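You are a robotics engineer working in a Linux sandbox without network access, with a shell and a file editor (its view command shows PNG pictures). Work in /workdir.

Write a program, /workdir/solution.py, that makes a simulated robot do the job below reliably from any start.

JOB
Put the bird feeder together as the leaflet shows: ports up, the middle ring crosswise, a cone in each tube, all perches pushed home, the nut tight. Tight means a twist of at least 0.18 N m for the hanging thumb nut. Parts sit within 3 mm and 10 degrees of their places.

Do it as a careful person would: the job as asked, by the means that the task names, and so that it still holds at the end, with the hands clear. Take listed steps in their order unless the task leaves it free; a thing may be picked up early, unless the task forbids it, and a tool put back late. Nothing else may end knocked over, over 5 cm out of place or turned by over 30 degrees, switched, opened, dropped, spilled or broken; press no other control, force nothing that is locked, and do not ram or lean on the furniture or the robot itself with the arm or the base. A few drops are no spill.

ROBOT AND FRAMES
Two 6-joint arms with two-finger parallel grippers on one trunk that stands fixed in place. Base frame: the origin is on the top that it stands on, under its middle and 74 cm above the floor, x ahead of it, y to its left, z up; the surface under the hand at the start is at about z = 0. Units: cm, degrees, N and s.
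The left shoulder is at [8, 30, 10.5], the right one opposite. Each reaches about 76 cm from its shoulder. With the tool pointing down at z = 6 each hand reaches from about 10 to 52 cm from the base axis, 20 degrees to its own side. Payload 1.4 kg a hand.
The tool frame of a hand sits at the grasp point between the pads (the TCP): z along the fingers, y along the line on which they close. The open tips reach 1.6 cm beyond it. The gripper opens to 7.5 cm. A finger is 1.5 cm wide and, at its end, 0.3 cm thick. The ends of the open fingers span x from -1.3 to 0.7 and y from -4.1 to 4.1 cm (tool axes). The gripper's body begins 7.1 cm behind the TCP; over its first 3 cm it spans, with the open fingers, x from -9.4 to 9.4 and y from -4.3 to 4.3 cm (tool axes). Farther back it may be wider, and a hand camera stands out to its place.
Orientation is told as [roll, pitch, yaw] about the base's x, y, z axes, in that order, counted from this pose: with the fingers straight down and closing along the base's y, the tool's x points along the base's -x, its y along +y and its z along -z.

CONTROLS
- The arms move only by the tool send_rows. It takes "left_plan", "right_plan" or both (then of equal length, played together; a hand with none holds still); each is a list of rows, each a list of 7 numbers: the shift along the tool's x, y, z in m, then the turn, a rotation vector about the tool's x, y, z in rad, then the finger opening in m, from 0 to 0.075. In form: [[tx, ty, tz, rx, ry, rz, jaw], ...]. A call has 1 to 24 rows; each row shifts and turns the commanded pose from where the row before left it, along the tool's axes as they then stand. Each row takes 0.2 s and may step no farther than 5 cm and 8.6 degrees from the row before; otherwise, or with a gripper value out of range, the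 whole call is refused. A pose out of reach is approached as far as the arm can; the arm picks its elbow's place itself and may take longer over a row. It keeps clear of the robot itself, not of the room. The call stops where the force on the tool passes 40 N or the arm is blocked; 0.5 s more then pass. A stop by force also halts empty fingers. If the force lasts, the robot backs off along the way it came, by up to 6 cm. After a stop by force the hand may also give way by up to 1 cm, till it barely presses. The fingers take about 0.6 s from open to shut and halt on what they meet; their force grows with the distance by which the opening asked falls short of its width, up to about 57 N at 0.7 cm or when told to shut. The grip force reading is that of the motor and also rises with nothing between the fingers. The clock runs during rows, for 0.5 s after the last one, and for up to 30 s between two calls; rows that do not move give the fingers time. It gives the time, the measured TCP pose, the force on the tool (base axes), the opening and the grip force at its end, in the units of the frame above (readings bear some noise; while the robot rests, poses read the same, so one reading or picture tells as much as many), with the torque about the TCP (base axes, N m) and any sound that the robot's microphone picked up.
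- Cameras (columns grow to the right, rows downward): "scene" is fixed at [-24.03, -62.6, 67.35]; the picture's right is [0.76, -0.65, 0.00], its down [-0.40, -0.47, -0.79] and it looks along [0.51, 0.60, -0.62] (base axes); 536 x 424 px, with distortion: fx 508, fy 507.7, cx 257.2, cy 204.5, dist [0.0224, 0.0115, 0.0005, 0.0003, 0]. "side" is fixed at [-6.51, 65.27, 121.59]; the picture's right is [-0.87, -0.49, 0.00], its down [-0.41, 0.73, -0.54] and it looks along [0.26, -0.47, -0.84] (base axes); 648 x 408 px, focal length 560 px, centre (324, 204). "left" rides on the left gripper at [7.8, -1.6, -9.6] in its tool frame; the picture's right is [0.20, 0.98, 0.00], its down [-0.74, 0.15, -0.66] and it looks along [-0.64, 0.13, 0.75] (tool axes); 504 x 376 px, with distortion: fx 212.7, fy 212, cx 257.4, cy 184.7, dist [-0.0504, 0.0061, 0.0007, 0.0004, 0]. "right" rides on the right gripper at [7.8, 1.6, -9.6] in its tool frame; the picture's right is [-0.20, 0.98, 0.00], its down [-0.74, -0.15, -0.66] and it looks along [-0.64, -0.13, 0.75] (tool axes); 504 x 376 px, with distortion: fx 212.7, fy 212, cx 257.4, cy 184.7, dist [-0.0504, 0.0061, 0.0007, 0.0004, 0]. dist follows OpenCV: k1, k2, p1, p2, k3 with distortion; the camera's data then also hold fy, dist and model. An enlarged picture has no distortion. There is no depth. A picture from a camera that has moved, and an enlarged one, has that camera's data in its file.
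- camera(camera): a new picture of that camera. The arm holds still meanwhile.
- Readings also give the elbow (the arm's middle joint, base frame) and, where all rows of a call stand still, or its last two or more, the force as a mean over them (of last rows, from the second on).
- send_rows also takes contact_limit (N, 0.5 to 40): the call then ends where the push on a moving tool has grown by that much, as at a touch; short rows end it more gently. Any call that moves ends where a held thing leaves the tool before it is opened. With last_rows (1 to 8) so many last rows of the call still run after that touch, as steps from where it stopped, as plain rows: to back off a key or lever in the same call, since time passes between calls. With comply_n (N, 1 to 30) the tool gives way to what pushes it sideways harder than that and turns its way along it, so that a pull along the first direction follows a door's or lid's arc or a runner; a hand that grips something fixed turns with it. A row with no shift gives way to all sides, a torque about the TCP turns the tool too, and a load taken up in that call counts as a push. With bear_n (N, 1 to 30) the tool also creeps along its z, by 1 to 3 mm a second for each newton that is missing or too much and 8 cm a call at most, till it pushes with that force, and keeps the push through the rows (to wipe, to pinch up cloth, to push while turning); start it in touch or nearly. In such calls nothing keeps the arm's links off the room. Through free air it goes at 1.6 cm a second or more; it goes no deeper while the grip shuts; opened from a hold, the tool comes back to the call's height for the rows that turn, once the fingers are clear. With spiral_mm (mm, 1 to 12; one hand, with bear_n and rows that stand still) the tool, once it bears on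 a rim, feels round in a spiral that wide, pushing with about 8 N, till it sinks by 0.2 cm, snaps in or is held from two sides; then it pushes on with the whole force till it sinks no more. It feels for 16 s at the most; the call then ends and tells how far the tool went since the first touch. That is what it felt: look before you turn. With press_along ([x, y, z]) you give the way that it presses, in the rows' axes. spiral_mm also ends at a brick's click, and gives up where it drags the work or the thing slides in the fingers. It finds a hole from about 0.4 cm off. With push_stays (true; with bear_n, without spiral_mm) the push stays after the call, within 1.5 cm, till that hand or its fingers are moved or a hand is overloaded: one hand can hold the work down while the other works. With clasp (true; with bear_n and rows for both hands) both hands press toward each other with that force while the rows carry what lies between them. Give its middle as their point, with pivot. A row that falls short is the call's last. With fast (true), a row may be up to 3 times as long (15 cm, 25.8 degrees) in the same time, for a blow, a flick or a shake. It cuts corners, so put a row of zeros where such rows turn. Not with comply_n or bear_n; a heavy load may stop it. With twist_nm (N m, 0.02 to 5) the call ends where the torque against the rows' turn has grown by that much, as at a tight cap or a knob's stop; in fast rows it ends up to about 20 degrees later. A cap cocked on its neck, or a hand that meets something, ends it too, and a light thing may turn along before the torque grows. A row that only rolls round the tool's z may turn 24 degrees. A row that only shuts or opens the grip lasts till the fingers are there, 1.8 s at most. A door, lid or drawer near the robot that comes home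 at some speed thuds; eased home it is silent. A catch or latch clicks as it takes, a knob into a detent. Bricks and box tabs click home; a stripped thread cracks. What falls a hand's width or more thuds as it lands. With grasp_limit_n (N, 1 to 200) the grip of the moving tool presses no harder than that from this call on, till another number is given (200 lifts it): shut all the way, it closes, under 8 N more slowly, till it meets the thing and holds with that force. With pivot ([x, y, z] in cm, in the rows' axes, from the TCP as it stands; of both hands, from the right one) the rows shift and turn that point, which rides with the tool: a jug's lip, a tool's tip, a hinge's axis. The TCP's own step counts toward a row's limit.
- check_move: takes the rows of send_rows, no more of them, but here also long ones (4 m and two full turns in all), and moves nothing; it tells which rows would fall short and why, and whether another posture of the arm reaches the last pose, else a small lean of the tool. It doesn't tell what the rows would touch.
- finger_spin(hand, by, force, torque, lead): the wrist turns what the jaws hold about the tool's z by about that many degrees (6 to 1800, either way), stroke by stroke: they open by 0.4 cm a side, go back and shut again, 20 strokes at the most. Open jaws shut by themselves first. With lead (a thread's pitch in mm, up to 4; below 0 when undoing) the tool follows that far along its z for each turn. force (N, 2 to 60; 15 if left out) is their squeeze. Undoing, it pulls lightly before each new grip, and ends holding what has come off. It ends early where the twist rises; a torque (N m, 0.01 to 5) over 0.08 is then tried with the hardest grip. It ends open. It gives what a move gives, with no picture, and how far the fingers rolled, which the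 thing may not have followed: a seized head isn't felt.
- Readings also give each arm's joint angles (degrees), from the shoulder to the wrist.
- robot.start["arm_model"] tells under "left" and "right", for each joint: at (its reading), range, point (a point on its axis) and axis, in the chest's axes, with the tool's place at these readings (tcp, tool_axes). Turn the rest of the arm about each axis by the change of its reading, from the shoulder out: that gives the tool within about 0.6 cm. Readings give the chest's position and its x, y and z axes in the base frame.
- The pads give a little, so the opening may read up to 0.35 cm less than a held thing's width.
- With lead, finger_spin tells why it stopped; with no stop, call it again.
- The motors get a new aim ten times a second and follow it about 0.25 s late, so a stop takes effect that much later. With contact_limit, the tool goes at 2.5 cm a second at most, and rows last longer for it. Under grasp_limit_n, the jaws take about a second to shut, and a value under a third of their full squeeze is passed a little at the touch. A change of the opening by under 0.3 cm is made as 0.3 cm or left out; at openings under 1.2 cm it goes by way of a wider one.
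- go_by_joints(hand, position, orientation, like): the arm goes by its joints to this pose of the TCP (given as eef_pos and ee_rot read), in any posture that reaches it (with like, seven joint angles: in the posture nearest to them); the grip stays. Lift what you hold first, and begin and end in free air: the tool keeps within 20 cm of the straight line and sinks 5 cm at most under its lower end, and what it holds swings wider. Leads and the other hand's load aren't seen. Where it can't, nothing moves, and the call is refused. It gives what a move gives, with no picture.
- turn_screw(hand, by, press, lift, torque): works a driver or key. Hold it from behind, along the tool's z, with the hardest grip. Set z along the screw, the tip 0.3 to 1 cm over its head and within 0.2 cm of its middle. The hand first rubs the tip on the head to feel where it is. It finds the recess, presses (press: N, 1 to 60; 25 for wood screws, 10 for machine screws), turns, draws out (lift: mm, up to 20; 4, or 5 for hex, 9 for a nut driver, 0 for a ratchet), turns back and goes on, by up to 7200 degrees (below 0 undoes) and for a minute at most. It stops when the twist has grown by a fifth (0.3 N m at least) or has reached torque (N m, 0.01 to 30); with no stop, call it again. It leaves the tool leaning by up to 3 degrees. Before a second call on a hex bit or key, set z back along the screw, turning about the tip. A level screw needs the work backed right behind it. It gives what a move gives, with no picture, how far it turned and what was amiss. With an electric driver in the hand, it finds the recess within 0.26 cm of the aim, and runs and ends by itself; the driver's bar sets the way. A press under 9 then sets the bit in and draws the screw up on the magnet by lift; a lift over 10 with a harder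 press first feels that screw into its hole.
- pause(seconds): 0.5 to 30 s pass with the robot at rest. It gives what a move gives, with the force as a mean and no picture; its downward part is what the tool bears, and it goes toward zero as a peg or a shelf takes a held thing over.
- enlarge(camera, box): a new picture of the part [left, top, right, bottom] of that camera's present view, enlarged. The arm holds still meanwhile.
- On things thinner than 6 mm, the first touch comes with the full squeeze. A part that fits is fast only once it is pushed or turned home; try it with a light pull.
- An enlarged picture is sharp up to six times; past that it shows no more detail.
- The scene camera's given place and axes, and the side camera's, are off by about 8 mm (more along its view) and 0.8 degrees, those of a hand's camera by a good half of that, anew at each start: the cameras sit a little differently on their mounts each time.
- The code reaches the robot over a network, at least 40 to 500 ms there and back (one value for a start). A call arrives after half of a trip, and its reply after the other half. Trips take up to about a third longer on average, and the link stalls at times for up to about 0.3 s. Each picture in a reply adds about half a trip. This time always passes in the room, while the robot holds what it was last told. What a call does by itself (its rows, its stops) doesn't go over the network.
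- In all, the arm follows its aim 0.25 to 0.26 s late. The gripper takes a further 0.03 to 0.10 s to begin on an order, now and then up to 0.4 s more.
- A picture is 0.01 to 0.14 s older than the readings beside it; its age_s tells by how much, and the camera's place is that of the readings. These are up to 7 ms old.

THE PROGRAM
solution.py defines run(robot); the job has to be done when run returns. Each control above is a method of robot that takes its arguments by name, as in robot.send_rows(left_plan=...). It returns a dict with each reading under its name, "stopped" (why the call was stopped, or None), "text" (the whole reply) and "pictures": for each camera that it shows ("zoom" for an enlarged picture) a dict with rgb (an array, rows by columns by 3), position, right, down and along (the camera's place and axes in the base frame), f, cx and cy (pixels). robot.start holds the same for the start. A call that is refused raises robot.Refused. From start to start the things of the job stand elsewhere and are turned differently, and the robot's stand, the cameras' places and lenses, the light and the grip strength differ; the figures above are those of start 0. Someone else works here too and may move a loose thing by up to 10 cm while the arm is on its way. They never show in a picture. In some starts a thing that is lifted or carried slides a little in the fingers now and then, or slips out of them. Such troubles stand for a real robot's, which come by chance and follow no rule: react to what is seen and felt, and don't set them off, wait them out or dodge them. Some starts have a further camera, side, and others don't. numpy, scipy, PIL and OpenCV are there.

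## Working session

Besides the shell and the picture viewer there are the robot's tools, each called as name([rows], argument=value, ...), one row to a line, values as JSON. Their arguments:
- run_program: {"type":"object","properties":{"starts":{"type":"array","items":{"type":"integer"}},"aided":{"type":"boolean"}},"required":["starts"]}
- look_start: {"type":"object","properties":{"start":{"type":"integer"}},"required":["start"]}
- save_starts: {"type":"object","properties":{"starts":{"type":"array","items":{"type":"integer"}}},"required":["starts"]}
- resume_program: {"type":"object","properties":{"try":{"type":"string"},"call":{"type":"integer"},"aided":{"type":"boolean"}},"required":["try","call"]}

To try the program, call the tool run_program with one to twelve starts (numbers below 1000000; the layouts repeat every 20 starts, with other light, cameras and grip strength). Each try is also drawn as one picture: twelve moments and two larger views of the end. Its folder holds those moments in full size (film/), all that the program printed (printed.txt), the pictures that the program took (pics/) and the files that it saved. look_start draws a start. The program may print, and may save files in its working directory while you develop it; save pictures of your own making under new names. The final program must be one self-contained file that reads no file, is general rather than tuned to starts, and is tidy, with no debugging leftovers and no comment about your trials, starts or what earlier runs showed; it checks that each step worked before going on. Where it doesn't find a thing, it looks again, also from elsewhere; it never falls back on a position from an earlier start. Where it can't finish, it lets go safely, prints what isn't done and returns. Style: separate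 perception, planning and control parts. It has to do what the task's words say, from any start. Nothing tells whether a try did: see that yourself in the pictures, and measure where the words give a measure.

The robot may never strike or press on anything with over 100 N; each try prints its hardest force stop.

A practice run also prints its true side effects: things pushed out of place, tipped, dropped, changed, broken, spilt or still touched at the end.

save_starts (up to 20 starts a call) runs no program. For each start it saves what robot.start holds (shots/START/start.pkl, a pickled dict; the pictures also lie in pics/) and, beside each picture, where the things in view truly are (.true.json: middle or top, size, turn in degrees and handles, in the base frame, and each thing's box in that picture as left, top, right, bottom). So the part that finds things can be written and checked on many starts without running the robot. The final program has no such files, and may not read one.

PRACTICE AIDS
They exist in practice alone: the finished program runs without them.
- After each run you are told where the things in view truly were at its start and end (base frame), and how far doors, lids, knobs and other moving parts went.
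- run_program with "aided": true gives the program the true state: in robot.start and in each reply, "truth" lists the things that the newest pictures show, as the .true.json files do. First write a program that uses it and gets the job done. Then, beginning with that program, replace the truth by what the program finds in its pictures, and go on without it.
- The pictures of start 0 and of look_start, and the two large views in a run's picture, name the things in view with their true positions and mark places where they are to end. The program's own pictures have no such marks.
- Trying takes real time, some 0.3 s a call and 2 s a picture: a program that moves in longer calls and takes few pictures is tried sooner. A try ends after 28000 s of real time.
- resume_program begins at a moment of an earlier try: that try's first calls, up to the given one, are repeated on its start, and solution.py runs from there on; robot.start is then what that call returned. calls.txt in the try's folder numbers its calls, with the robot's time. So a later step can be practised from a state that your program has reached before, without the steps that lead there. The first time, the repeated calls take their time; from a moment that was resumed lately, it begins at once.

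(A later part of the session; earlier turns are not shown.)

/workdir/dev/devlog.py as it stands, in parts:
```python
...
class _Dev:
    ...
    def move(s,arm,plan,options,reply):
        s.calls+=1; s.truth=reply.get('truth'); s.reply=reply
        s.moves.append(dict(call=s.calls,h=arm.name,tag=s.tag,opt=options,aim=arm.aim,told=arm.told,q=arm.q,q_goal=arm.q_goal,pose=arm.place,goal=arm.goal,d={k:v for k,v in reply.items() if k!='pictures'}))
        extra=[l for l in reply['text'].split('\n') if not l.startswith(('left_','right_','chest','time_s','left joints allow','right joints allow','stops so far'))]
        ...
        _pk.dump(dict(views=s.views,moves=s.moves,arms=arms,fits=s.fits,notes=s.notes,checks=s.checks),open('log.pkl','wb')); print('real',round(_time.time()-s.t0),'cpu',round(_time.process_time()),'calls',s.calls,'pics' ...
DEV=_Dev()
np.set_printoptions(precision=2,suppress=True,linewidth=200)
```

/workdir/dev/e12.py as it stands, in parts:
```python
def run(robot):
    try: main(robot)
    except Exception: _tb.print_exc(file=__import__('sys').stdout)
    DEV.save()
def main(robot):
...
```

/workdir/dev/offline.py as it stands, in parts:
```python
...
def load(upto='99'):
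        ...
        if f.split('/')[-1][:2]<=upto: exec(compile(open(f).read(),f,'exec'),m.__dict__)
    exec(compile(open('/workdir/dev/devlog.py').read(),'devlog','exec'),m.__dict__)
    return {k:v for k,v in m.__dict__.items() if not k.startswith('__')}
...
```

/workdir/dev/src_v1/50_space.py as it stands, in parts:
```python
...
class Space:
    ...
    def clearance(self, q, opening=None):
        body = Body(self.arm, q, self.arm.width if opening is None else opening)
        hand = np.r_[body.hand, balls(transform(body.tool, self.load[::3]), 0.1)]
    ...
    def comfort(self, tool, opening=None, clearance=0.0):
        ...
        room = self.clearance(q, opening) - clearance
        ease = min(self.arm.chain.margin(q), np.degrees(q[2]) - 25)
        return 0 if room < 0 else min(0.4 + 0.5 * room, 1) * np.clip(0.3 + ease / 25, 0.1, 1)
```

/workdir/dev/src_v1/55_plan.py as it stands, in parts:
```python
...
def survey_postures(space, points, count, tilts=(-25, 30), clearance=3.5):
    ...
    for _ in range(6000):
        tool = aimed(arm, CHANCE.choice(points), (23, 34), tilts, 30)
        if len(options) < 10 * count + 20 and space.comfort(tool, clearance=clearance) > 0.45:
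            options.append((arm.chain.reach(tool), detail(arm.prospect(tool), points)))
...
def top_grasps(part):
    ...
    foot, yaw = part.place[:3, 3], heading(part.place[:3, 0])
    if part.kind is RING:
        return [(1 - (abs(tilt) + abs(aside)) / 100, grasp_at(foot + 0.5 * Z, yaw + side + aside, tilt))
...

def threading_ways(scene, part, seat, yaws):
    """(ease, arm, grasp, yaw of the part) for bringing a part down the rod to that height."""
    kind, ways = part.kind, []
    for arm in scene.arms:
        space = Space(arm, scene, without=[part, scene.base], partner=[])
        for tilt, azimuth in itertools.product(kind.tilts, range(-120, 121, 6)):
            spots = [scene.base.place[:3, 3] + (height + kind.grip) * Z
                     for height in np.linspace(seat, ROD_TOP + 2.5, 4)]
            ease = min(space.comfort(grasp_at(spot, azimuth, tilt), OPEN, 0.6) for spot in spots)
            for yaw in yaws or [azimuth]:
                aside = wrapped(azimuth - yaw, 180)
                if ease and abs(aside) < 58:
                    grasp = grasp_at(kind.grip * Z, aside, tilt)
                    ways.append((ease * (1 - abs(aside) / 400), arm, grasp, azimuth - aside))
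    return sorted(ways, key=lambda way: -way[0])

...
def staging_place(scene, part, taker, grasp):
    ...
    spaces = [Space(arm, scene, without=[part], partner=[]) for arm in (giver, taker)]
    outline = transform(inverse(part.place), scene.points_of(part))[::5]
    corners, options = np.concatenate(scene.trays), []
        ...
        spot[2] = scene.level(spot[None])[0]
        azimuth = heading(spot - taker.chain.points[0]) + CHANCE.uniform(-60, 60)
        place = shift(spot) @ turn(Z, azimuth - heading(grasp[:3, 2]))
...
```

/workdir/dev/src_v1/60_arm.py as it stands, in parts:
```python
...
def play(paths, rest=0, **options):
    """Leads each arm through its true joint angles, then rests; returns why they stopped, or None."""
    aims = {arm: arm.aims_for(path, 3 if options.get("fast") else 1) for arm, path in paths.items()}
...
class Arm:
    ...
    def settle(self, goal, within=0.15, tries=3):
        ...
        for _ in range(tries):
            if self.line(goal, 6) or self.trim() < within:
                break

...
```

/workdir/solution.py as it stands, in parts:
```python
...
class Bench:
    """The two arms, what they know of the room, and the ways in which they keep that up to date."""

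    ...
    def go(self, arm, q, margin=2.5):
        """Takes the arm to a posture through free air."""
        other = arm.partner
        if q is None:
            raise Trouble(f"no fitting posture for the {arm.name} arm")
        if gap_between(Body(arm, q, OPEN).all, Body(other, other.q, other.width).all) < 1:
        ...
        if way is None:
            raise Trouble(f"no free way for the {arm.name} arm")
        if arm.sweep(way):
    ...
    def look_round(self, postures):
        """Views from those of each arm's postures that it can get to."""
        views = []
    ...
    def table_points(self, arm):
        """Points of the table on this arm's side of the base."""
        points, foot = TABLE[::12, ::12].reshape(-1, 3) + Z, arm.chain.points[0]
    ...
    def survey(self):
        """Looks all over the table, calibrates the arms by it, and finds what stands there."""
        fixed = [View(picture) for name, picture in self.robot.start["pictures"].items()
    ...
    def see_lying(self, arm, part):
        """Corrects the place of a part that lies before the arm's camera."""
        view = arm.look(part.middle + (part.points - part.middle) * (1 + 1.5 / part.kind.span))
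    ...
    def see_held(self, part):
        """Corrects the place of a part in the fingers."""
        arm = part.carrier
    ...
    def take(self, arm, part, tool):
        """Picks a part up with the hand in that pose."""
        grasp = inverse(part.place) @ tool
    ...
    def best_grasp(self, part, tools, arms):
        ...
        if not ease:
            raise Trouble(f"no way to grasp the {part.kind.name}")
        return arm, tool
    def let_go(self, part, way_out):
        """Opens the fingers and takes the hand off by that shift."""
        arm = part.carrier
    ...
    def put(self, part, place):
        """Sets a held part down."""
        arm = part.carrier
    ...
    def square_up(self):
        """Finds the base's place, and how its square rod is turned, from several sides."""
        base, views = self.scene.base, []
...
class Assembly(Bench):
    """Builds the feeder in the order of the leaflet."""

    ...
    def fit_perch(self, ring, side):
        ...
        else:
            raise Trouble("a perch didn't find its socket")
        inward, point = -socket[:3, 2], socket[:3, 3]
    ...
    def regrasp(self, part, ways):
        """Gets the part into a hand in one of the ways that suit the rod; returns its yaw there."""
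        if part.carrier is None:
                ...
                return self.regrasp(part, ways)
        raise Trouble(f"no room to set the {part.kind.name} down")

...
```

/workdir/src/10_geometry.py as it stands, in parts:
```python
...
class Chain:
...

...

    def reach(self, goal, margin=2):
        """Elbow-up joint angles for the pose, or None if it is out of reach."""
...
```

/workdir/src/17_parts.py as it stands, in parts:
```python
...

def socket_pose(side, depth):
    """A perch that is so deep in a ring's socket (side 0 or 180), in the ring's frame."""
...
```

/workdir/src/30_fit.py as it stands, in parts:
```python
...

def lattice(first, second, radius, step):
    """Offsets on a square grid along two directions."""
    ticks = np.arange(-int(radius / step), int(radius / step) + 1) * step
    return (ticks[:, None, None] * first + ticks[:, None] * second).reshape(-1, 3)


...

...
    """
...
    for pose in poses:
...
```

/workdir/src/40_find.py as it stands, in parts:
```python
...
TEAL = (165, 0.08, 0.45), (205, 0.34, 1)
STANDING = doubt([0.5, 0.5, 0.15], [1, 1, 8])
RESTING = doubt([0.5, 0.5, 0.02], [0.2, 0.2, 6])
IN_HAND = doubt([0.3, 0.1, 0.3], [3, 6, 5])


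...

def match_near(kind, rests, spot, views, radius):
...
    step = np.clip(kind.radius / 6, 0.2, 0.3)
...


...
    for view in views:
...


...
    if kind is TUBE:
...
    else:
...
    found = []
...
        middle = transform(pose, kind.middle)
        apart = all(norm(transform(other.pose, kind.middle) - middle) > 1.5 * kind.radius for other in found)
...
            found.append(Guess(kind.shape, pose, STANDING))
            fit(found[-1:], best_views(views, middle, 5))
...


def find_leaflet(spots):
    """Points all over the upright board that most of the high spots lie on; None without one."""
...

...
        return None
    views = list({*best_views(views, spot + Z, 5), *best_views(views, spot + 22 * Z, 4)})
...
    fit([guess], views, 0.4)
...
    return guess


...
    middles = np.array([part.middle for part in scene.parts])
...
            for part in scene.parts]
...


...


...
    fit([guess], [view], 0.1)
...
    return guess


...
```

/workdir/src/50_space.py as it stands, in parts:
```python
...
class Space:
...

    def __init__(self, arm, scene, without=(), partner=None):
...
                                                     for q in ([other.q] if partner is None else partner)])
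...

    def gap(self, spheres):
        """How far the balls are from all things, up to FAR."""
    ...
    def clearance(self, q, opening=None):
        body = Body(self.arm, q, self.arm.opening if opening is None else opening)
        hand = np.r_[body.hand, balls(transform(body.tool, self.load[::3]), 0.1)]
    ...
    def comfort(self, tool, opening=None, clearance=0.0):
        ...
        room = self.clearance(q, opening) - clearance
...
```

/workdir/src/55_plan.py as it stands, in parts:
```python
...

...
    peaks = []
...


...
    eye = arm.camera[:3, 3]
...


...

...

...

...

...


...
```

View /workdir/dev/m.png

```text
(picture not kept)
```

```bash
cd /workdir/dev; python3 - <<'E'
from ed import *
between('30','def lattice(',None,'''def lattice(first, second, radius, step):
    """Offsets on a square grid along two directions."""
    ticks = np.arange(-int(radius / step), int(radius / step) + 1) * step
    return (ticks[:, None, None] * first + ticks[:, None] * second).reshape(-1, 3)


def best_match(shape, poses, views, offsets, blur, loyalty=0.0):
    """The score and the pose that the views bear out best, of the poses shifted by the offsets.

    With loyalty, the first pose as it stands wins unless another is better by that share.
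    """
    matches, lengths = [], norm(offsets, axis=1)
    for pose in poses:
        strangeness = np.maximum(np.sqrt(lengths / max(lengths.max(), 0.1)), 0.4 * bool(matches))
        scores = scan(shape, pose, views, offsets, blur) * (1 - loyalty * strangeness)
        matches.append((scores.max(), shift(offsets[scores.argmax()]) @ pose))
    return max(matches, key=lambda match: match[0])

''')
between('40','def match_near(','def seek(','''def match_near(kind, rests, spot, views, radius):
    """How well the views show such a part lying within radius of the spot, and its pose."""
    step = np.clip(kind.radius / 6, 0.2, 0.3)
    poses = [shift(spot) @ turn(Z, yaw) @ rest for rest in rests
             for yaw in range(0, kind.period if abs(rest[2, 2]) > 0.99 else 180 if kind is PERCH else 360, 10)]
    return best_match(kind.shape, poses, views, lattice(X, Y, radius, step), 0.6 * step)


def tint(kind, pose, views):
    """The share of such a part's surface that has its colour in the views."""
    points, shares = transform(pose, kind.shape.sample(300)), [np.zeros(1)]
    for view in views:
        pixels = view.project(points[unhidden(points, view, [*view.blinds, (kind.shape, pose)])])
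        if len(pixels):
            shares.append(read_pixels(coloured(view, kind.colour), pixels[None])[0])
    return np.concatenate(shares).mean()


''')
between('40','def seek(','def find_leaflet(','''def seek(kind, views, scene, count):
    """Guesses at so many parts of the kind, apart from the known parts, the best first."""
    if kind is TUBE:
        spots, radius = TABLE[::24, ::24].reshape(-1, 3), 3.2
        spots = spots[scene.inside_trays(spots) > -1]
    else:
        spots, radius = colour_spots(kind, views)[:count + 8], 1
    matches = [match_near(kind, kind.rests[:1], spot, best_views(views, spot + Z, 4), radius)
               for spot in spots + scene.level(spots)[:, None] * Z if scene.vacant(spot + Z, -radius)]
    found = []
    for _, pose in sorted(matches, key=lambda match: -match[0]):
        middle = transform(pose, kind.middle)
        apart = all(norm(transform(other.pose, kind.middle) - middle) > 1.5 * kind.radius for other in found)
        if len(found) < count + 2 and apart and scene.vacant(middle, 0.5 * kind.radius):
            found.append(Guess(kind.shape, pose, STANDING))
            fit(found[-1:], best_views(views, middle, 5))
    found.sort(key=lambda guess: -guess.support)
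    print("  seek", kind.name, " ".join("%.2f/%.2f(%.1f %.1f %.2f)" % (g.support, tint(kind, g.pose, best_views(views, g.pose[:3, 3] + Z, 5)), *transform(g.pose, kind.middle)) for g in found))  # DEV
    return [guess for guess in found[:count] if guess.support > kind.proof]


''')
between('40','def find_base(',None,'''def find_base(views, lean):
    """A guess at the base, free to lean by about so many degrees; None if the views don't show it."""
    spot = spot_dish(views)
    if spot is None:
        return None
    views = list({*best_views(views, spot + Z, 5), *best_views(views, spot + 22 * Z, 4)})
    guess = Guess(BASE.shape, match_near(BASE, BASE.rests, spot, views, 2)[1], doubt(1, [lean, lean, 8]))
    fit([guess], views, 0.4)
    print("  base", guess.pose[:3, 3], round(guess.support, 2))  # DEV
    return guess


def table_tilt(scene):
    """The change of frame that brings the parts, as they were seen, to lie on the level table."""
    middles = np.array([part.middle for part in scene.parts])
    rise = [part.middle[2] - transform(scene.rested(part.kind, part.pose), part.kind.middle)[2]
            for part in scene.parts]
    rows = np.c_[middles[:, :2], np.ones(len(rise))]
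    slope = np.linalg.solve(rows.T @ rows + np.diag([10, 10, 0]), rows.T @ rise)
    print("level", np.degrees(slope[:2]), slope[2].round(2), rise - rows @ slope)  # DEV
    return nudged(np.eye(4), np.array([0, 0, -slope[2], -slope[1], slope[0], 0]))


def spins(part, angles):
    """The part's pose, and the same turned about the vertical by these angles where that shows."""
    angles = angles if part.kind.period > 1 or abs(part.place[2, 2]) < 0.9 else ()
    return [shift(part.middle) @ turn(Z, angle) @ shift(-part.middle) @ part.place for angle in (0, *angles)]


def find_lying(part, view):
    """A guess at a part that lies about where it was seen before."""
    _, pose = best_match(part.kind.shape, spins(part, (-10, -5, 5, 10)), [view], lattice(X, Y, 1.5, 0.12), 0.08, 0.1)
    guess = Guess(part.kind.shape, pose, RESTING)
    fit([guess], [view], 0.1)
    print("   lying", part.kind.name, difference(guess.pose, part.place) / doubt(1, 1), "%.2f/%.2f" % (guess.support, tint(part.kind, guess.pose, [view])))  # DEV
    return guess


def match_held(part, view):
    """The pose of a part that may have slid or turned in the fingers, by its own hand's view."""
    tool, shape = part.carrier.place, part.kind.shape
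    pivot = tool @ shift(FINGER_TIPS)
    poses = [pivot @ turn(Y, pitch) @ inverse(pivot) @ part.place @ turn(Z, spin)
             for pitch in (0, -6, 6, -12, 12) for spin in ((0, -4, 4, -8, 8) if part.kind.period > 1 else (0,))]
    return best_match(shape, poses, [view], lattice(tool[:3, 0], tool[:3, 2], 1.0, 0.1), 0.07, 0.25)[1]


def find_held(part, view):
    guess = Guess(part.kind.shape, match_held(part, view), IN_HAND, part.carrier.place[:3, :3])
    fit([guess], [view], 0.1)
    print("   held", part.kind.name, difference(inverse(part.carrier.place) @ guess.pose, part.pose) / doubt(1, 1), "%.2f/%.2f" % (guess.support, tint(part.kind, guess.pose, [view])), part.carrier.width)  # DEV
    return guess


def relate(part, target, own_view, other_view):
    """Sees a held part and its target in two views: that of its own hand and that of the other.

    The two arms' reckonings differ a little, so the target is told in that of the part's arm.
    Returns the guesses at both.
    """
    pose = match_held(part, own_view)
    target_pose = match_held(target, other_view) if target.carrier else target.place
    offsets = np.mgrid[-8:9, -8:9, -8:9].reshape(3, -1).T * 0.12
    nearness = 1 - 0.2 * np.sum(offsets ** 2, 1)
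    if not target.carrier:
        level = offsets[:, 2] == 0
        target_pose = best_match(target.kind.shape, [target_pose], [other_view], offsets[level], 0.07, 0.15)[1]
    scores = (scan(part.kind.shape, pose, [other_view], offsets, 0.07)
              + scan(target.kind.shape, target_pose, [own_view], -offsets, 0.07))
    offset = offsets[np.argmax(scores * nearness)]
    other_view.move(shift(-offset))
    axes = np.linalg.svd(unit(pose[:3, 3] - own_view.eye)[None])[2].T
    guesses = [Guess(part.kind.shape, pose, doubt([0.2, 0.02, 0.02], [0.3, 1, 1]), axes),
               Guess(target.kind.shape, shift(-offset) @ target_pose, doubt(0.3, 1 if target.carrier else 0.3))]
    fit(guesses, [own_view, other_view], 0.08, [SURE, doubt(0.3, 0.4)])
    print("      relate", offset, scores.max().round(2), np.array([g.support for g in guesses]), difference(guesses[0].pose, part.place) / doubt(1, 1))  # DEV
    return guesses

''')
sub('40','STANDING = doubt([0.5, 0.5, 0.15], [1, 1, 8])\n','''STANDING = doubt([0.5, 0.5, 0.15], [1, 1, 8])
RESTING = doubt([0.5, 0.5, 0.02], [0.2, 0.2, 6])
IN_HAND = doubt([0.3, 0.1, 0.3], [3, 6, 5])
''')
between('50','    def __init__(self, arm, scene, without=(), partner=None):','    def gap(','''    def __init__(self, arm, scene, without=(), partner=None):
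        self.arm, self.scene, other = arm, scene, arm.partner
        parts = [part for part in scene.parts if part not in without]
        carriers = (None, other) if partner is None else (None,)
        self.things = cKDTree(np.concatenate([scene.fixtures] + [part.points for part in parts
                                                                 if part.carrier in carriers]))
        self.robot = np.concatenate([TRUNK_BALLS] + [Body(other, q, other.opening).all
                                                     for q in ([other.q] if partner is None else partner)])
        self.load = np.concatenate([np.zeros((0, 3))] + [transform(part.pose, part.kind.points)
                                                         for part in parts if part.carrier is arm])

''')
sub('50','self.arm.width if opening is None else opening','self.arm.opening if opening is None else opening')
between('55','def aimed(','def detail(','''def climb(merit, low, high, draws=1000, steps=120):
    """The values in these bounds with the highest merit found; None if none has any."""
    starts = CHANCE.uniform(low, high, (draws, len(low)))
    peaks = []
    for best, values in sorted(((merit(values), values) for values in starts), key=lambda peak: -peak[0])[:4]:
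        for size in np.geomspace(0.06, 0.01, steps):
            step = np.clip(values + CHANCE.normal(0, size * np.subtract(high, low)), low, high)
            best, values = max((best, values), (merit(step), step), key=lambda peak: peak[0])
        peaks.append((best, values))
    best, values = max(peaks, key=lambda peak: peak[0])
    print("   climb", merit.__qualname__.split(".")[0], np.array([peak[0] for peak in peaks]), values.round())  # DEV
    return values if best > 0 else None


def aimed(arm, target, aside, tilt, lean, roll, distance):
    """A pose of the hand from which its camera looks at the target."""
    eye = arm.camera[:3, 3]
    return (hand_pose(target, heading(target - arm.foot) + aside, tilt) @ turn(X, lean) @ turn(Z, roll)
            @ shift(-eye - distance * unit(SIGHT - eye)))


''')
sub('55','''        tool = aimed(arm, CHANCE.choice(points), (23, 34), tilts, 30)
''','''        tool = aimed(arm, CHANCE.choice(points), *CHANCE.uniform((-180, tilts[0], -30, 0, 23), (180, tilts[1], 30, 0, 34)))
''')
between('55','def socket_pose(','def top_grasps(','''def meeting(scene, ring, perch, side):
    """Poses of the ring and of the perch in its socket's mouth that suit both arms."""
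    arms = holder, pusher = ring.carrier, perch.carrier
    spaces = [Space(arm, scene, partner=[]) for arm in arms]
    mouth = socket_pose(side, 0)
    across = heading((inverse(ring.pose @ mouth))[:3, 1]) - heading(inverse(perch.pose)[:3, 2])

    def poses(values):
        *spot, aside, tilt, roll, twist = values
        place = hand_pose(spot, heading(spot - holder.foot) + aside, tilt) @ turn(Z, roll) @ ring.pose
        return place, mouth @ turn(Z, across + twist)

    def merit(values):
        place, seat = poses(values)
        tools = place @ inverse(ring.pose), place @ seat @ shift(-SOCKET_DEPTH * Z) @ inverse(perch.pose)
        postures = [arm.chain.reach(tool, -20) for arm, tool in zip(arms, tools)]
        if any(q is None for q in postures):
            return -9
        ease = min(30, *(arm.chain.ease(q) for arm, q in zip(arms, postures))) / 30
        if ease < 0:
            return ease - 5
        gap = gap_between(*(Body(arm, q, arm.width).all for arm, q in zip(arms, postures)))
        room = min(space.clearance(q) for space, q in zip(spaces, postures))
        off_base = norm(((place @ seat)[:3, 3] - scene.base.middle)[:2])
        return (ease + min(gap / 2, 1) + room / FAR + 0.3 * min(off_base / 14, 1) - 2.3
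                - 0.01 * values[2] - 0.5 * np.sin(np.radians(values[6])) ** 2)

    values = climb(merit, (12, -28, 6, -80, 0, -150, -90), (48, 28, 35, 80, 90, 150, 270), 2500)
    if values is None:
        raise Trouble("no room to bring a perch to its ring")
    return poses(values)


def lookout(space, points, distances, liking=lambda eye: 1, blinds=()):
    """A posture from which the camera sees all the points, the present one if that will do."""
    arm = space.arm

    def worth(tool):
        q, view = arm.chain.reach(tool), arm.prospect(tool)
        if q is None:
            return -9
        seen = view.shows(view.project(points), 15) & unhidden(points, view, [*view.blinds, *blinds])
        lack = np.mean(~seen) + max(0, 1 - space.clearance(q, OPEN) / 2.5) + max(0, 1 - arm.chain.ease(q) / 8)
        return liking(view.eye) - 0.3 - (1 + 3 * lack if lack else 0)

    def pose(values):
        return aimed(arm, points.mean(0) + values[:3], *values[3:])

    if worth(arm.goal) > 0.5 and norm(arm.prospect(arm.goal).eye - points.mean(0)) < distances[1] + 3:
        return arm.q_goal
    values = climb(lambda values: worth(pose(values)), (-8, -8, -10, -90, 0, -25, -40, distances[0]),
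                   (8, 8, 10, 90, 85, 25, 40, distances[1]), 400, 60)
    return None if values is None else arm.chain.reach(pose(values))


def sidestep(space):
    """A posture near the present one that is well clear of everything."""
    arm = space.arm

    def merit(change):
        q = arm.q_goal + change
        spare = min(space.clearance(q) - 3, (arm.chain.ease(q) - 5) / 5, 1)
        return spare + (1 - norm(change * LEVERS) / 60 if spare > 0 else 0)

    change = climb(merit, [-0.8] * 6, [0.8] * 6, 150, 40)
    return arm.home if change is None else arm.q_goal + change


''')
sub('55','if part.kind is RING:','if part.kind in RINGS:')
sub('55','outline = transform(inverse(part.place), scene.points_of(part))[::5]','outline = part.kind.points[::5]')
sub('55','spot - taker.chain.points[0]','spot - taker.foot')
sub('55','''            for yaw in yaws or [azimuth]:
                aside = wrapped(azimuth - yaw, 180)
                if ease and abs(aside) < 58:
                    grasp = grasp_at(kind.grip * Z, aside, tilt)
                    ways.append((ease * (1 - abs(aside) / 400), arm, grasp, azimuth - aside))
''','''            aside = wrapped(azimuth - heading(seat[:3, 0]), 180) if kind.period > 1 else 0
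            if ease and abs(aside) < 58:
                ease *= 1 - (abs(aside) + abs(wrapped(azimuth - heading(foot - arm.foot)))) / 400
                ways.append((ease, arm, grasp_at(kind.grip * Z, aside, tilt), azimuth - aside))
''')
sub('55','''def threading_ways(scene, part, seat, yaws):
    """(ease, arm, grasp, yaw of the part) for bringing a part down the rod to that height."""
    kind, ways = part.kind, []
''','''def threading_ways(scene, part, seat):
    """(ease, arm, grasp, yaw of the part) for bringing a part down the rod to that pose."""
    kind, foot, ways = part.kind, scene.base.place[:3, 3], []
''')
sub('55','''            spots = [scene.base.place[:3, 3] + (height + kind.grip) * Z
                     for height in np.linspace(seat, ROD_TOP + 2.5, 4)]
''','''            spots = [foot + (height + kind.grip) * Z for height in np.linspace(seat[2, 3], ROD_TOP + 2.5, 4)]
''')
sub('10','''    def reach(self, goal, margin=2):''','''    def ease(self, q):
        """The same, where a tightly folded elbow counts as a limit too."""
        return min(self.margin(q), np.degrees(q[2]) - 22)

    def reach(self, goal, margin=2):''')
sub('50','''        ease = min(self.arm.chain.margin(q), np.degrees(q[2]) - 25)
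        return 0 if room < 0 else min(0.4 + 0.5 * room, 1) * np.clip(0.3 + ease / 25, 0.1, 1)''','''        return 0 if room < 0 else min(0.4 + 0.5 * room, 1) * np.clip(0.3 + self.arm.chain.ease(q) / 25, 0.1, 1)''')
# arm
sub('60','''        if stop:
            return stop
    return None
''','''        if stop and "force on the tool changed" in reply["text"]:
            return True
        if stop:
            raise Trouble(f"the {lead.name} arm was stopped: {stop}")
    return False
''')
sub('60','then rests; returns why they stopped, or None.','then rests; tells if a wanted touch ended it.')
sub('60','''    def adopt(self,''','''    @property
    def foot(self):
        return self.chain.points[0]

    @property
    def opening(self):
        return max(self.width, self.jaw)

    def adopt(self,''')
sub('60','''            if self.line(goal, 6) or self.trim() < within:
''','''            self.line(goal, 6)
            if self.trim() < within:
''')
E
grep -h "force on the tool" /workdir/runs/*/printed.txt | head -3 | cut -c1-400; grep -h "stopped" /workdir/runs/*/printed.txt | head -5 | cut -c1-300
```

```text
STOP stopped in row 3 (left hand): the force on the tool passed its limit at 42 N (the readings are from after the stop); the commanded pose is now the measured one
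STOP stopped in row 2 (left hand): the force on the tool passed its limit at 47 N (the readings are from after the stop); the commanded pose is now the measured one
STOP stopped in row 3 (left hand): the force on the tool passed its limit at 49 N (the readings are from after the stop); the commanded pose is now the measured one
['stopped', 'text', 'time_s', 'left_eef_pos', 'left_ee_rot', 'left_force', 'left_mean force', 'left_wrist_torque', 'left_gripper_width', 'left_gripper_force', 'left_joint angles', 'left_elbow', 'right_eef_pos', 'right_ee_rot', 'right_force', 'right_mean force', 'right_wrist_torque', 'right_gripper_w
STOP stopped in row 3 (left hand): the force on the tool passed its limit at 42 N (the readings are from after the stop); the commanded pose is now the measured one
STOP stopped in row 2 (left hand): the force on the tool passed its limit at 47 N (the readings are from after the stop); the commanded pose is now the measured one
STOP stopped in row 3 (left hand): the force on the tool passed its limit at 49 N (the readings are from after the stop); the commanded pose is now the measured one
STOP stopped in row 3 (left hand): the force on the tool passed its limit at 48 N (the readings are from after the stop); the commanded pose is now the measured one
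```

```bash
cd /workdir; cat > src/70_work.py <<'E'


# ======================================================================================
# Control: looking round and handling things
# ======================================================================================

class Bench:
    """The two arms, what they know of the room, and the ways in which they keep that up to date."""

    def __init__(self, robot):
        self.robot = robot
        self.arms = left, right = Arm(robot, "left"), Arm(robot, "right")
        left.partner, right.partner = right, left
        self.scene = None
        self.leaflet = None             # points on the leaflet's board
        self.lost = list(KIT)           # the kinds of the loose parts whose places aren't known
        DEV.arms = self.arms  # DEV

    def make_way(self, arm, postures):
        """Takes the other arm aside if it is near any of these postures."""
        other = arm.partner
        if any(q is None for q in postures):
            raise Trouble(f"no fitting posture for the {arm.name} arm")
        body = Body(other, other.q, other.opening).all
        if min(gap_between(Body(arm, q, OPEN).all, body) for q in postures) < 2.5:
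            self.go(other, sidestep(Space(other, self.scene, partner=[arm.q, *postures])), polite=False)

    def go(self, arm, q, polite=True):
        """Takes the arm to a posture through free air."""
        if q is None:
            raise Trouble(f"no fitting posture for the {arm.name} arm")
        if polite:
            self.make_way(arm, [q])
        way = Space(arm, self.scene).route(arm.q_goal, q, 2.5)
        if way is None:
            raise Trouble(f"no free way for the {arm.name} arm")
        arm.sweep(way)
        arm.trim()

    def look_round(self, postures):
        """Views from those of each arm's postures that it can get to."""
        views = []
        for arm, wanted in postures.items():
            for q in tour(arm.q, wanted) + [arm.home]:
                space = Space(arm, self.scene)
                way = space.route(arm.q_goal, q, 3.5) if space.clearance(q) > 1 else None
                if way:
                    arm.sweep(way, 28, 2)
                    views.append(arm.look())
        return views

    def table_points(self, arm):
        """Points of the table on this arm's side of the base."""
        points = TABLE[::12, ::12].reshape(-1, 3) + Z
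        aside = (points[:, 1] - self.scene.base.place[1, 3]) * np.sign(arm.foot[1])
        return points[(aside > -8) & (aside < 52) & (points[:, 0] > 12) & (points[:, 0] < 52)
                      & (norm(points - arm.foot, axis=1) < 56)]

    def survey(self):
        """Looks all over the table, calibrates the arms by it, and finds what stands there."""
        fixed = [View(picture) for name, picture in self.robot.start["pictures"].items()
                 if name in ("scene", "side")]
        views = [arm.look() for arm in self.arms]
        for arm, view in zip(self.arms, views):
            arm.lens.free = view.free
        dish = spot_dish(fixed + views)
        scene = self.scene = Scene(self.arms, Part(BASE, shift(dish)))
        front = max(arm.place[0, 3] for arm in self.arms) + 13
        scene.fixtures = np.r_[(front, 0, 15) + lattice(Y, Z / 4, 70, 2),
                               (35, 0, 3.5) + lattice(X / 3, Y, 70, 2),
                               dish + Shape(lathe([(7, 0), (7, ROD_TOP), (0, ROD_TOP)])).sample(600)]
        rod = dish + np.outer((10, 18, 25), Z)
        spaces = [Space(arm, scene) for arm in self.arms]
        views += self.look_round({space.arm: survey_postures(space, self.table_points(space.arm), 12)
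                                  + survey_postures(space, rod, 3, (40, 65)) for space in spaces})
        pairs = match_views(views)
        for arm, calibration in zip(self.arms, calibrate_arms(self.arms, views, pairs)):
            arm.adopt(*calibration)
        self.reframe(np.eye(4), views)
        leaning = find_base(views, 2).pose
        scene.base.pose = shift(leaning[:3, 3] * (1, 1, 0))
        self.reframe(scene.base.pose @ turn(Z, heading(leaning[:3, 0])) @ inverse(leaning), views)
        self.leaflet = find_leaflet(triangulate(views, pairs))
        self.take_stock(views)

    def reframe(self, change, views):
        for arm in self.arms:
            arm.chain.move(change)
            for view in views:
                if view.hand == arm.name:
                    arm.locate(view)

    def take_stock(self, views):
        """Finds the trays and all loose parts anew."""
        scene = self.scene
        self.lost += [part.kind for part in scene.parts[1:]]
        scene.parts, scene.trays = [scene.base], find_trays(views)
        for kind in dict.fromkeys([FULL_RING, HALF_RING] + KIT):
            for guess in seek(kind, views, scene, self.lost.count(kind)) if kind in self.lost else ():
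                scene.parts.append(Part(kind, guess.pose))
                self.lost.remove(kind)
        change = table_tilt(scene)
        self.reframe(change, views)
        for part in scene.parts:
            part.pose = scene.rested(part.kind, change @ part.pose)
        scene.fixtures = np.r_[self.leaflet, scene.tray_points()]
        print("   lost", [kind.name for kind in self.lost])  # DEV

    def search(self):
        """Looks all over the table again."""
        for arm in self.arms:
            self.go(arm, arm.home)
        self.take_stock(self.look_round({arm: survey_postures(Space(arm, self.scene), self.table_points(arm), 12)
                                         for arm in self.arms}))

    def square_up(self):
        """Finds the base's place, and how its square rod is turned, from several sides."""
        base, views = self.scene.base, []
        marks = transform(base.place, np.outer((0, 12, ROD_TOP), Z))
        for arm in self.arms:
            for aside in (-20, 15):
                wanted = direction(heading(arm.foot - marks[0]) + aside)
                q = lookout(Space(arm, self.scene), marks, (24, 32),
                            lambda eye: 1 - angle_between((eye - marks[0]) * (1, 1, 0), wanted) / 60)
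                if q is not None:
                    self.go(arm, q)
                    views += [arm.look(base.points), arm.look(transform(base.place, np.outer((15, 25), Z)))]
        guess = Guess(BASE.shape, base.place, doubt([0.5, 0.5, 0.1], [0.3, 0.3, 0.1]))
        fit([guess], views, 0.3)
        guesses = [Guess(BASE.shape, guess.pose @ turn(Z, yaw), doubt(0.1, [0.3, 0.3, 8])) for yaw in range(-45, 45, 15)]
        for guess in guesses:
            fit([guess], views[1::2], 0.12)
        print("   yaw", [(round(heading(g.pose[:3, 0])), round(float(g.support), 2)) for g in guesses])  # DEV
        base.pose = self.scene.rested(BASE, max(guesses, key=lambda guess: guess.support).pose)

    def lose(self, part):
        self.scene.parts.remove(part)
        self.lost.append(part.kind)

    def see_lying(self, arm, part):
        """Corrects the place of a part that lies before the arm's camera."""
        guess = find_lying(part, arm.look(part.surroundings(1.8)))
        if guess.support < part.kind.proof:
            self.lose(part)
            raise Trouble(f"the {part.kind.name} isn't where it was")
        part.place = guess.pose

    def see_held(self, part):
        """Corrects the place of a part in the fingers."""
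        guess = find_held(part, part.carrier.look(part.surroundings(0.8)))
        if guess.support < part.kind.proof or not part.carrier.grips(part):
            raise Trouble(f"the {part.kind.name} doesn't sit in the fingers")
        part.place = guess.pose

    def grasp(self, arm, part):
        arm.set_jaw(0, grasp_limit_n=part.kind.squeeze)
        part.pose, part.carrier = inverse(arm.place) @ part.place, arm
        part.pose = shift(-transform(part.pose, part.kind.middle)[1] * Y) @ part.pose
        if not arm.grips(part):
            raise Trouble(f"the fingers missed the {part.kind.name}")

    def take(self, arm, part, tool):
        """Picks a part up with the hand in that pose."""
        grasp = inverse(part.place) @ tool
        arm.jaw = OPEN
        self.make_way(arm, [arm.chain.reach(HOVER @ tool), arm.chain.reach(tool)])
        self.go(arm, arm.chain.reach(HOVER @ tool))
        self.see_lying(arm, part)
        tool = part.place @ grasp
        arm.jaw = opening_for(part.kind)
        arm.line(HOVER @ tool, rest=1)
        arm.settle(tool, 0.12)
        self.grasp(arm, part)
        arm.line(HOVER @ tool, rest=1)
        self.see_held(part)

    def fetch(self, parts, arms):
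        """Takes the handiest of these parts from above."""
        options = []
        for part, arm in itertools.product(parts, arms):
            space = Space(arm, self.scene, without=[part], partner=[])
            options += [(ease_of(space, tool, opening_for(part.kind)) * liking, arm, part, tool)
                        for liking, tool in top_grasps(part)]
        ease, arm, part, tool = max(options, key=lambda option: option[0])
        if not ease:
            raise Trouble(f"no way to grasp the {part.kind.name}")
        self.take(arm, part, tool)
        return part

    def let_go(self, part, way_out):
        """Opens the fingers and takes the hand off by that shift."""
        arm = part.carrier
        part.pose, part.carrier = part.place, None
        arm.set_jaw(opening_for(part.kind))
        arm.line(way_out @ arm.goal)
        arm.jaw = OPEN

    def put(self, part, place):
        """Sets a held part down."""
        arm, tool = part.carrier, place @ inverse(part.pose)
        self.make_way(arm, [arm.chain.reach(HOVER @ tool), arm.chain.reach(tool)])
        self.go(arm, arm.chain.reach(HOVER @ tool))
        self.see_held(part)
        arm.line(place @ inverse(part.pose), 5)
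        self.let_go(part, HOVER)
        part.pose = place
E
cat > src/80_job.py <<'E'


# ======================================================================================
# The job
# ======================================================================================

FLEX = 0.055                            # cm for each N by which two arms bend beyond their readings


class Assembly(Bench):
    """Builds the feeder in the order of the leaflet."""

    def loose(self, *kinds):
        """The loose parts of the first of these kinds of which there are any."""
        for _ in range(3):
            for kind in kinds:
                parts = [part for part in self.scene.parts if part.kind is kind]
                if parts:
                    return parts
            self.search()
        raise Trouble(f"no {kinds[0].name} to be found")

    def sight_socket(self, perch, ring, mouth):
        """The socket's mouth as the perch's arm has to reckon it, and the perch's tip from there."""
        own = perch.carrier.look(np.r_[perch.points, [ring.middle]])
        other = ring.carrier.look(np.r_[perch.points, ring.surroundings(0)])
        seen_perch, seen_ring = relate(perch, ring, own, other)
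        if seen_perch.support < 0.7 * PERCH.proof or seen_ring.support < RING.proof:
            raise Trouble("a perch and its ring aren't to be seen together")
        perch.place = seen_perch.pose
        e = inverse(seen_ring.pose @ mouth) @ perch.place; print("   rel", e[:3, 3], np.degrees(e[:2, 2]))  # DEV
        return seen_ring.pose @ mouth, (inverse(seen_ring.pose @ mouth) @ perch.place)[:3, 3]

    def press(self, perch, socket, stages):
        """Presses the perch into the socket with one (force, depth) after the other."""
        pusher, holder = perch.carrier, perch.carrier.partner
        for force, depth in stages:
            tool = socket @ shift(-(depth + FLEX * force) * Z) @ inverse(perch.pose)
            pusher.exert(-force * socket[:3, 2], socket[:3, 3])
            holder.exert(force * socket[:3, 2], socket[:3, 3])
            play({pusher: pusher.path_through([tool]), holder: [holder.q_goal]}, 1)

    def fit_perch(self, ring):
        """Fetches a perch with the other hand and pushes it home in a held ring."""
        holder, pusher = ring.carrier, ring.carrier.partner
        side = 180 if ring.kind is RING else 0
        perch = self.fetch(self.loose(PERCH), [pusher])
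        if perch.pose[0, 2] > 0:
            perch.pose = perch.pose @ shift(PERCH_LENGTH * Z) @ turn(X, 180)
        holder.set_jaw(0, grasp_limit_n=200)
        self.see_held(ring)
        place, mouth = meeting(self.scene, ring, perch, side)
        self.go(holder, holder.chain.reach(place @ inverse(ring.pose)))
        self.see_held(ring)
        socket = ring.place @ mouth
        self.go(pusher, pusher.chain.reach(socket @ shift(3 * Z) @ inverse(perch.pose)), polite=False)
        for attempt in range(8):
            pusher.settle(socket @ shift((0.8 if attempt else 1.3) * Z) @ inverse(perch.pose))
            socket, tip = self.sight_socket(perch, ring, mouth)
            if norm(tip[:2]) > 0.3:
                continue
            pusher.settle(socket @ shift(0.3 * Z) @ inverse(perch.pose), 0.1)
            self.press(perch, socket, [(0, 0.3), (3, 0.5)])
            tip = self.sight_socket(perch, ring, mouth)[1]
            if norm(tip[:2]) < 0.15 and tip[2] < -0.17:
                break
            self.press(perch, socket, [(0, 0)])
        else:
            raise Trouble("a perch didn't find its socket")
        for most in (22, 28, 34):
            self.press(perch, socket, [(0.3 * most, 0.6), (0.55 * most, 1), (0.8 * most, 1.4), (most, 1.5),
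                                       (0.5 * most, 1.5), (0, 1.5)])
            if self.sight_socket(perch, ring, mouth)[1][2] < 0.1 - SOCKET_DEPTH:
                break
        self.let_go(perch, shift(-3 * pusher.place[:3, 2]))
        self.scene.parts.remove(perch)
        ring.kind = RINGS[RINGS.index(ring.kind) + 1]

    def ready_ring(self):
        """A ring with both its perches."""
        rings = self.loose(*RINGS[::-1])
        if rings[0].kind is FULL_RING:
            return rings[0]
        ring = self.fetch(rings, self.arms)
        while ring.kind is not FULL_RING:
            self.fit_perch(ring)
        return ring

    def regrasp(self, part, ways):
        """Gets the part into a hand in one of the ways that suit the rod; returns its yaw there."""
        if part.carrier is None:
            spaces = {arm: Space(arm, self.scene, without=[part], partner=[]) for arm in self.arms}
            options, tried = [], []
            for ease, arm, grasp, yaw in ways:
                if not any(arm is other and np.allclose(grasp, same) for other, same in tried):
                    tried.append((arm, grasp))
                    options += [(ease * ease_of(spaces[arm], tool, opening_for(part.kind)), arm, tool, grasp, yaw)
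                                for tool in same_grasps(part.kind, part.place, grasp)]
            ease, arm, tool, grasp, yaw = max(options, key=lambda option: option[0])
            print("   regrasp", arm.name, round(ease, 2), yaw)  # DEV
            if ease:
                part.pose = tool @ inverse(grasp)
                self.take(arm, part, tool)
                return yaw
            self.fetch([part], self.arms)
        for ease, arm, grasp, yaw in ways[::8]:
            place = staging_place(self.scene, part, arm, grasp)
            if place is not None:
                self.put(part, place)
                return self.regrasp(part, ways)
        raise Trouble(f"no room to set the {part.kind.name} down")

    def see_base(self, arm):
        base = self.scene.base
        guess = find_lying(base, arm.look(base.surroundings(1.5)))
        if guess.support < BASE.proof:
            raise Trouble("the base isn't where it was")
        base.pose = shift((guess.pose[:3, 3] - base.place[:3, 3]) * (1, 1, 0)) @ base.pose

    def post_watcher(self, part, tools, seat):
        """Puts the other hand where its camera sees the rod from the side while a part goes down."""
        arm, foot = part.carrier, self.scene.base.place[:3, 3]
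        postures = [arm.chain.reach(tool) for tool in tools]
        if any(q is None for q in postures):
            raise Trouble(f"the {part.kind.name} sits awry in the fingers")
        marks = foot + np.outer((0, seat[2, 3], ROD_TOP + 3), Z)

        def liking(eye):
            return (abs(unit((eye - foot) * (1, 1, 0)) @ tools[0][:3, 1]) ** 2 - abs(eye[2] - ROD_TOP + 4) / 40
                    - max(0, 18 - norm((eye - foot)[:2])) / 10)

        self.go(arm.partner, lookout(Space(arm.partner, self.scene, partner=postures), marks, (20, 32), liking))
        self.see_base(arm.partner)

    def sight_rod(self, part, height):
        """The base's foot, by the rod at that height, as the arm that holds the part has to reckon it."""
        arm, base = part.carrier, self.scene.base
        points = np.r_[part.surroundings(0.3), transform(base.place, np.outer((height, max(height - 5, 0)), Z))]
        seen_part, seen_base = relate(part, base, arm.look(points), arm.partner.look(points))
        if seen_part.support < 0.7 * part.kind.proof or seen_base.support < BASE.proof:
            raise Trouble(f"the {part.kind.name} and the rod aren't to be seen together")
        part.place = seen_part.pose
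        foot = transform(seen_base.pose, height * Z) - height * Z
        print("   rel", part.place[:3, 3] - foot, np.degrees(part.place[:2, 2]))  # DEV
        return foot

    def thread(self, part, seat, yaw):
        """Brings the held part over the rod's tip."""
        arm, foot = part.carrier, self.scene.base.place[:3, 3]
        self.post_watcher(part, [holding(part, foot + height * Z, yaw)
                                 for height in np.linspace(seat[2, 3], ROD_TOP + 2.5, 5)], seat)
        foot, entry = self.scene.base.place[:3, 3], ROD_TOP - part.kind.bore
        self.go(arm, arm.chain.reach(holding(part, foot + (ROD_TOP + 2.5) * Z, yaw)), polite=False)
        self.see_held(part)
        for attempt in range(8):
            arm.settle(holding(part, foot + (ROD_TOP + (0.5 if attempt else 1.2)) * Z, yaw))
            foot = self.sight_rod(part, ROD_TOP)
            if attempt and norm((part.place[:3, 3] - foot)[:2]) < 0.3:
                arm.settle(holding(part, foot + (entry + 0.25) * Z, yaw), 0.1)
                if part.kind is NUT:
                    return foot
                arm.line(holding(part, foot + (entry - 0.8) * Z, yaw), 2)
                offset = part.place[:3, 3] - self.sight_rod(part, ROD_TOP)
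                if norm(offset[:2]) < 0.6 and offset[2] < entry - 0.3:
                    return foot
        raise Trouble(f"the {part.kind.name} didn't go over the rod")

    def lower(self, part, foot, height, yaw):
        """Brings a threaded part down to its seat at that height."""
        arm = part.carrier
        arm.line(holding(part, foot + max(ROD_TOP - 6, height + 1.2) * Z, yaw), 3, contact_limit=15)
        for _ in range(4):
            arm.line(holding(part, foot + (height + 1.2) * Z, yaw), 6)
            foot = self.sight_rod(part, height)
            arm.line(holding(part, foot + (height + 0.8) * Z, yaw), 3)
            arm.line(holding(part, foot + (height - 0.1) * Z, yaw), 2)
            if (part.place[:3, 3] - self.sight_rod(part, height))[2] < height + 0.3:
                break
        self.let_go(part, shift(-6 * arm.place[:3, 2]))

    def mount(self, kind, height, angle):
        base = self.scene.base
        part = self.ready_ring() if kind is FULL_RING else self.loose(kind)[0]
        seat = shift(height * Z) @ turn(Z, angle)
        ways = threading_ways(self.scene, part, base.place @ seat)
        print("   ways", len(ways), ways[0][0], ways[0][1].name, ways[0][3])  # DEV
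        yaw = self.regrasp(part, ways)
        arm = part.carrier
        foot = self.thread(part, seat, yaw)
        if kind is NUT:
            self.nut, self.foot, self.yaw = part, foot, yaw
            return
        self.lower(part, foot, height, yaw)
        part.pose = base.place @ seat
        views = [hand.look(part.surroundings(2.5)) for hand in self.arms]
        guesses = [Guess(kind.shape, part.place, doubt(0.2, [3, 3, 5])), Guess(base.kind.shape, base.place, doubt(0.3, [0.3, 0.3, 2]))]
        fit(guesses, views, 0.25, [doubt(0.3, 0.3)] * 2)
        e = inverse(guesses[1].pose) @ guesses[0].pose; print("   seated", e[:3, 3], np.degrees(e[:2, 2]), round(heading(e[:3, 0])), np.array([g.support for g in guesses]))  # DEV
        self.scene.parts.remove(part)
        base.kind = base.kind.joined(kind, seat, period=180)
        self.see_base(arm.partner)
        print("   TRUE", [(t["name"][-5:], t["centre"], t["yaw"], t["tilt"]) for t in DEV.truth or [] if norm(t["centre"][:2] - foot[:2]) < 3])  # DEV
E
cd dev; python3 - <<'E'
from ed import *
sub('60','''    def adopt(self,''','''    def grips(self, part):
        return -0.45 < self.width - part.kind.width < 0.35

    def adopt(self,''')
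sub('55','def same_grasps(','''def holding(part, spot, yaw):
    """The pose of the hand that holds its part upright at the spot."""
    return shift(spot) @ turn(Z, yaw) @ inverse(part.pose)


def same_grasps(''')
sub('/workdir/dev/devlog.py','DEV=_Dev()\n','''DEV=_Dev()
_print=print; _lines=[]
def print(*a,**k):
    f=_io.StringIO(); _print(*a,file=f); _lines.append(f.getvalue())
    if __name__=='sol': _print(*a)
    else: open('dev.txt','a').write(f.getvalue())
''')
sub('/workdir/dev/devlog.py','''    except Exception: _tb.print_exc(file=__import__('sys').stdout)
    DEV.save()''','''    except Exception: print(_tb.format_exc())
    DEV.save(); _print(''.join([l for l in _lines if l.startswith('==')][-1:]+[l[:110].strip()+'\\n' for l in _lines if l.startswith('!!')][-4:]),''.join(_lines)[-160:])''')
E
cat > main.py <<'E'
def main(robot):
    b=DEV.restore(robot)
    if b is None: b=Assembly(robot); b.step=0
    steps=[b.survey,b.square_up]+[lambda s=s:b.mount(*s) for s in LEAFLET]
    while b.step<len(steps):
        steps[b.step](); b.step+=1; DEV.check(b,'step%d'%b.step)
E
./build.sh dev/main.py
```

```text
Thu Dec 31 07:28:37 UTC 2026Traceback (most recent call last):
  File "<stdin>", line 19, in <module>
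  File "/workdir/dev/ed.py", line 3, in sub
    s=open(path).read(); assert a in s,(path,a); open(path,'w').write(s.replace(a,b,n))
                                ^^^^^^
AssertionError: ('/workdir/dev/devlog.py', "    except Exception: _tb.print_exc(file=__import__('sys').stdout)\n    DEV.save()")
```

```bash
cd /workdir; cat >> dev/devlog.py <<'E'
def run(robot):
    try: main(robot)
    except Exception: print(_tb.format_exc())
    DEV.save(); _print(''.join([l for l in _lines if l.startswith('==')][-1:]+[l[:110].strip()+'\n' for l in _lines if l.startswith('!!')][-4:]),''.join(_lines)[-160:])
E
dev/build.sh dev/main.py; python3 -m pyflakes solution.py 2>&1 | head; cat > dev/t25.py <<'E'
from offline import *
st=pickle.load(open('/workdir/shots/0/start.pkl','rb'))
R=Obj(); R.start=st
b=Assembly(R); l,r=b.arms
sc=b.scene=Scene(b.arms,Part(BASE,shift((31,-3,0))))
sc.trays=[np.array([[20,12],[48,12],[48,44],[20,44.]]),np.array([[15,-47],[43,-47],[43,-15],[15,-15.]])]
ring=Part(RING,inverse(grasp_at(.5*Z,0,0)),l); l.width=5.7; l.jaw=0
rest=shift((25,-30,.4))@PERCH.rests[0]; perch=Part(PERCH,rest); sc.parts+=[ring,perch]
perch.pose=inverse(top_grasps(perch)[1][1])@rest; perch.carrier=r; r.width=.8; r.jaw=0
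for side in (0,180):
    t=time.time(); meeting(sc,ring,perch,side); print(time.time()-t)
ring.kind=FULL_RING
for kind,h,a in LEAFLET:
    t=time.time(); w=threading_ways(sc,Part(kind,np.eye(4)),shift((31,-3,h))@turn(Z,a)); print(kind.name,len(w),[(round(float(x[0]),2),x[1].name,x[3]) for x in w[:2]],round(time.time()-t,1))
sc.parts.remove(perch); r.jaw=OPEN
b.go=lambda *a,**k: print('go',a[1]); b.see_base=lambda a:0
w=[x for x in threading_ways(sc,ring,shift((31,-3,2))) if x[1] is l][0]; ring.pose=inverse(w[2])
t=time.time(); b.post_watcher(ring,[holding(ring,np.array([31,-3,z]),w[3]) for z in (2,10,18,27)],shift(2*Z)); print(time.time()-t)
t=time.time(); print(sidestep(Space(r,sc,partner=[l.chain.reach(hand_pose((38,-20,12),-50,40))])),time.time()-t)
E
cd dev; python3 t25.py
```

```text
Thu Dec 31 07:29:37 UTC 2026
python3.13: No module named pyflakes
   climb meeting [0.85 0.83 0.76 0.82] [ 25.  12.  15.  -3.  54. -55.   1.]
3.4828717708587646
   climb meeting [0.71 0.55 0.37 0.68] [ 33. -23.  18.  51.  70. -37.  27.]
2.942187786102295
ring 11 [(0.56, 'right', np.float64(0.0)), (0.56, 'right', np.float64(0.0))] 0.2
cone 19 [(1.0, 'right', 48), (0.99, 'right', 42)] 0.2
tube 18 [(1.0, 'right', 48), (0.99, 'right', 42)] 0.2
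ring 24 [(0.91, 'left', np.float64(-90.0)), (0.91, 'left', np.float64(-90.0))] 0.2
cone 37 [(1.0, 'right', 48), (1.0, 'left', -54)] 0.2
tube 36 [(1.0, 'right', 48), (1.0, 'left', -54)] 0.2
ring 21 [(0.88, 'right', np.float64(0.0)), (0.88, 'right', np.float64(0.0))] 0.2
cone 37 [(1.0, 'right', 48), (1.0, 'left', -54)] 0.2
tube 36 [(1.0, 'right', 48), (1.0, 'left', -54)] 0.2
roof 83 [(1.0, 'right', 48), (1.0, 'right', 48)] 0.5
washer 57 [(1.0, 'right', 48), (1.0, 'left', -54)] 0.3
nut 55 [(1.0, 'right', 48), (1.0, 'left', -54)] 0.3
   climb lookout [0.7  0.7  0.7  0.65] [  2.   3.   6.   2.  60. -15.  27.  28.]
go [ 0.33 -0.7   2.26  0.69  0.86  0.11]
1.140946626663208
   climb sidestep [1.89 1.8  1.82 1.79] [-0.  0.  0. -0.  0. -0.]
[-0.07  0.47  1.28  1.29  1.57 -0.22] 0.22191357612609863
```

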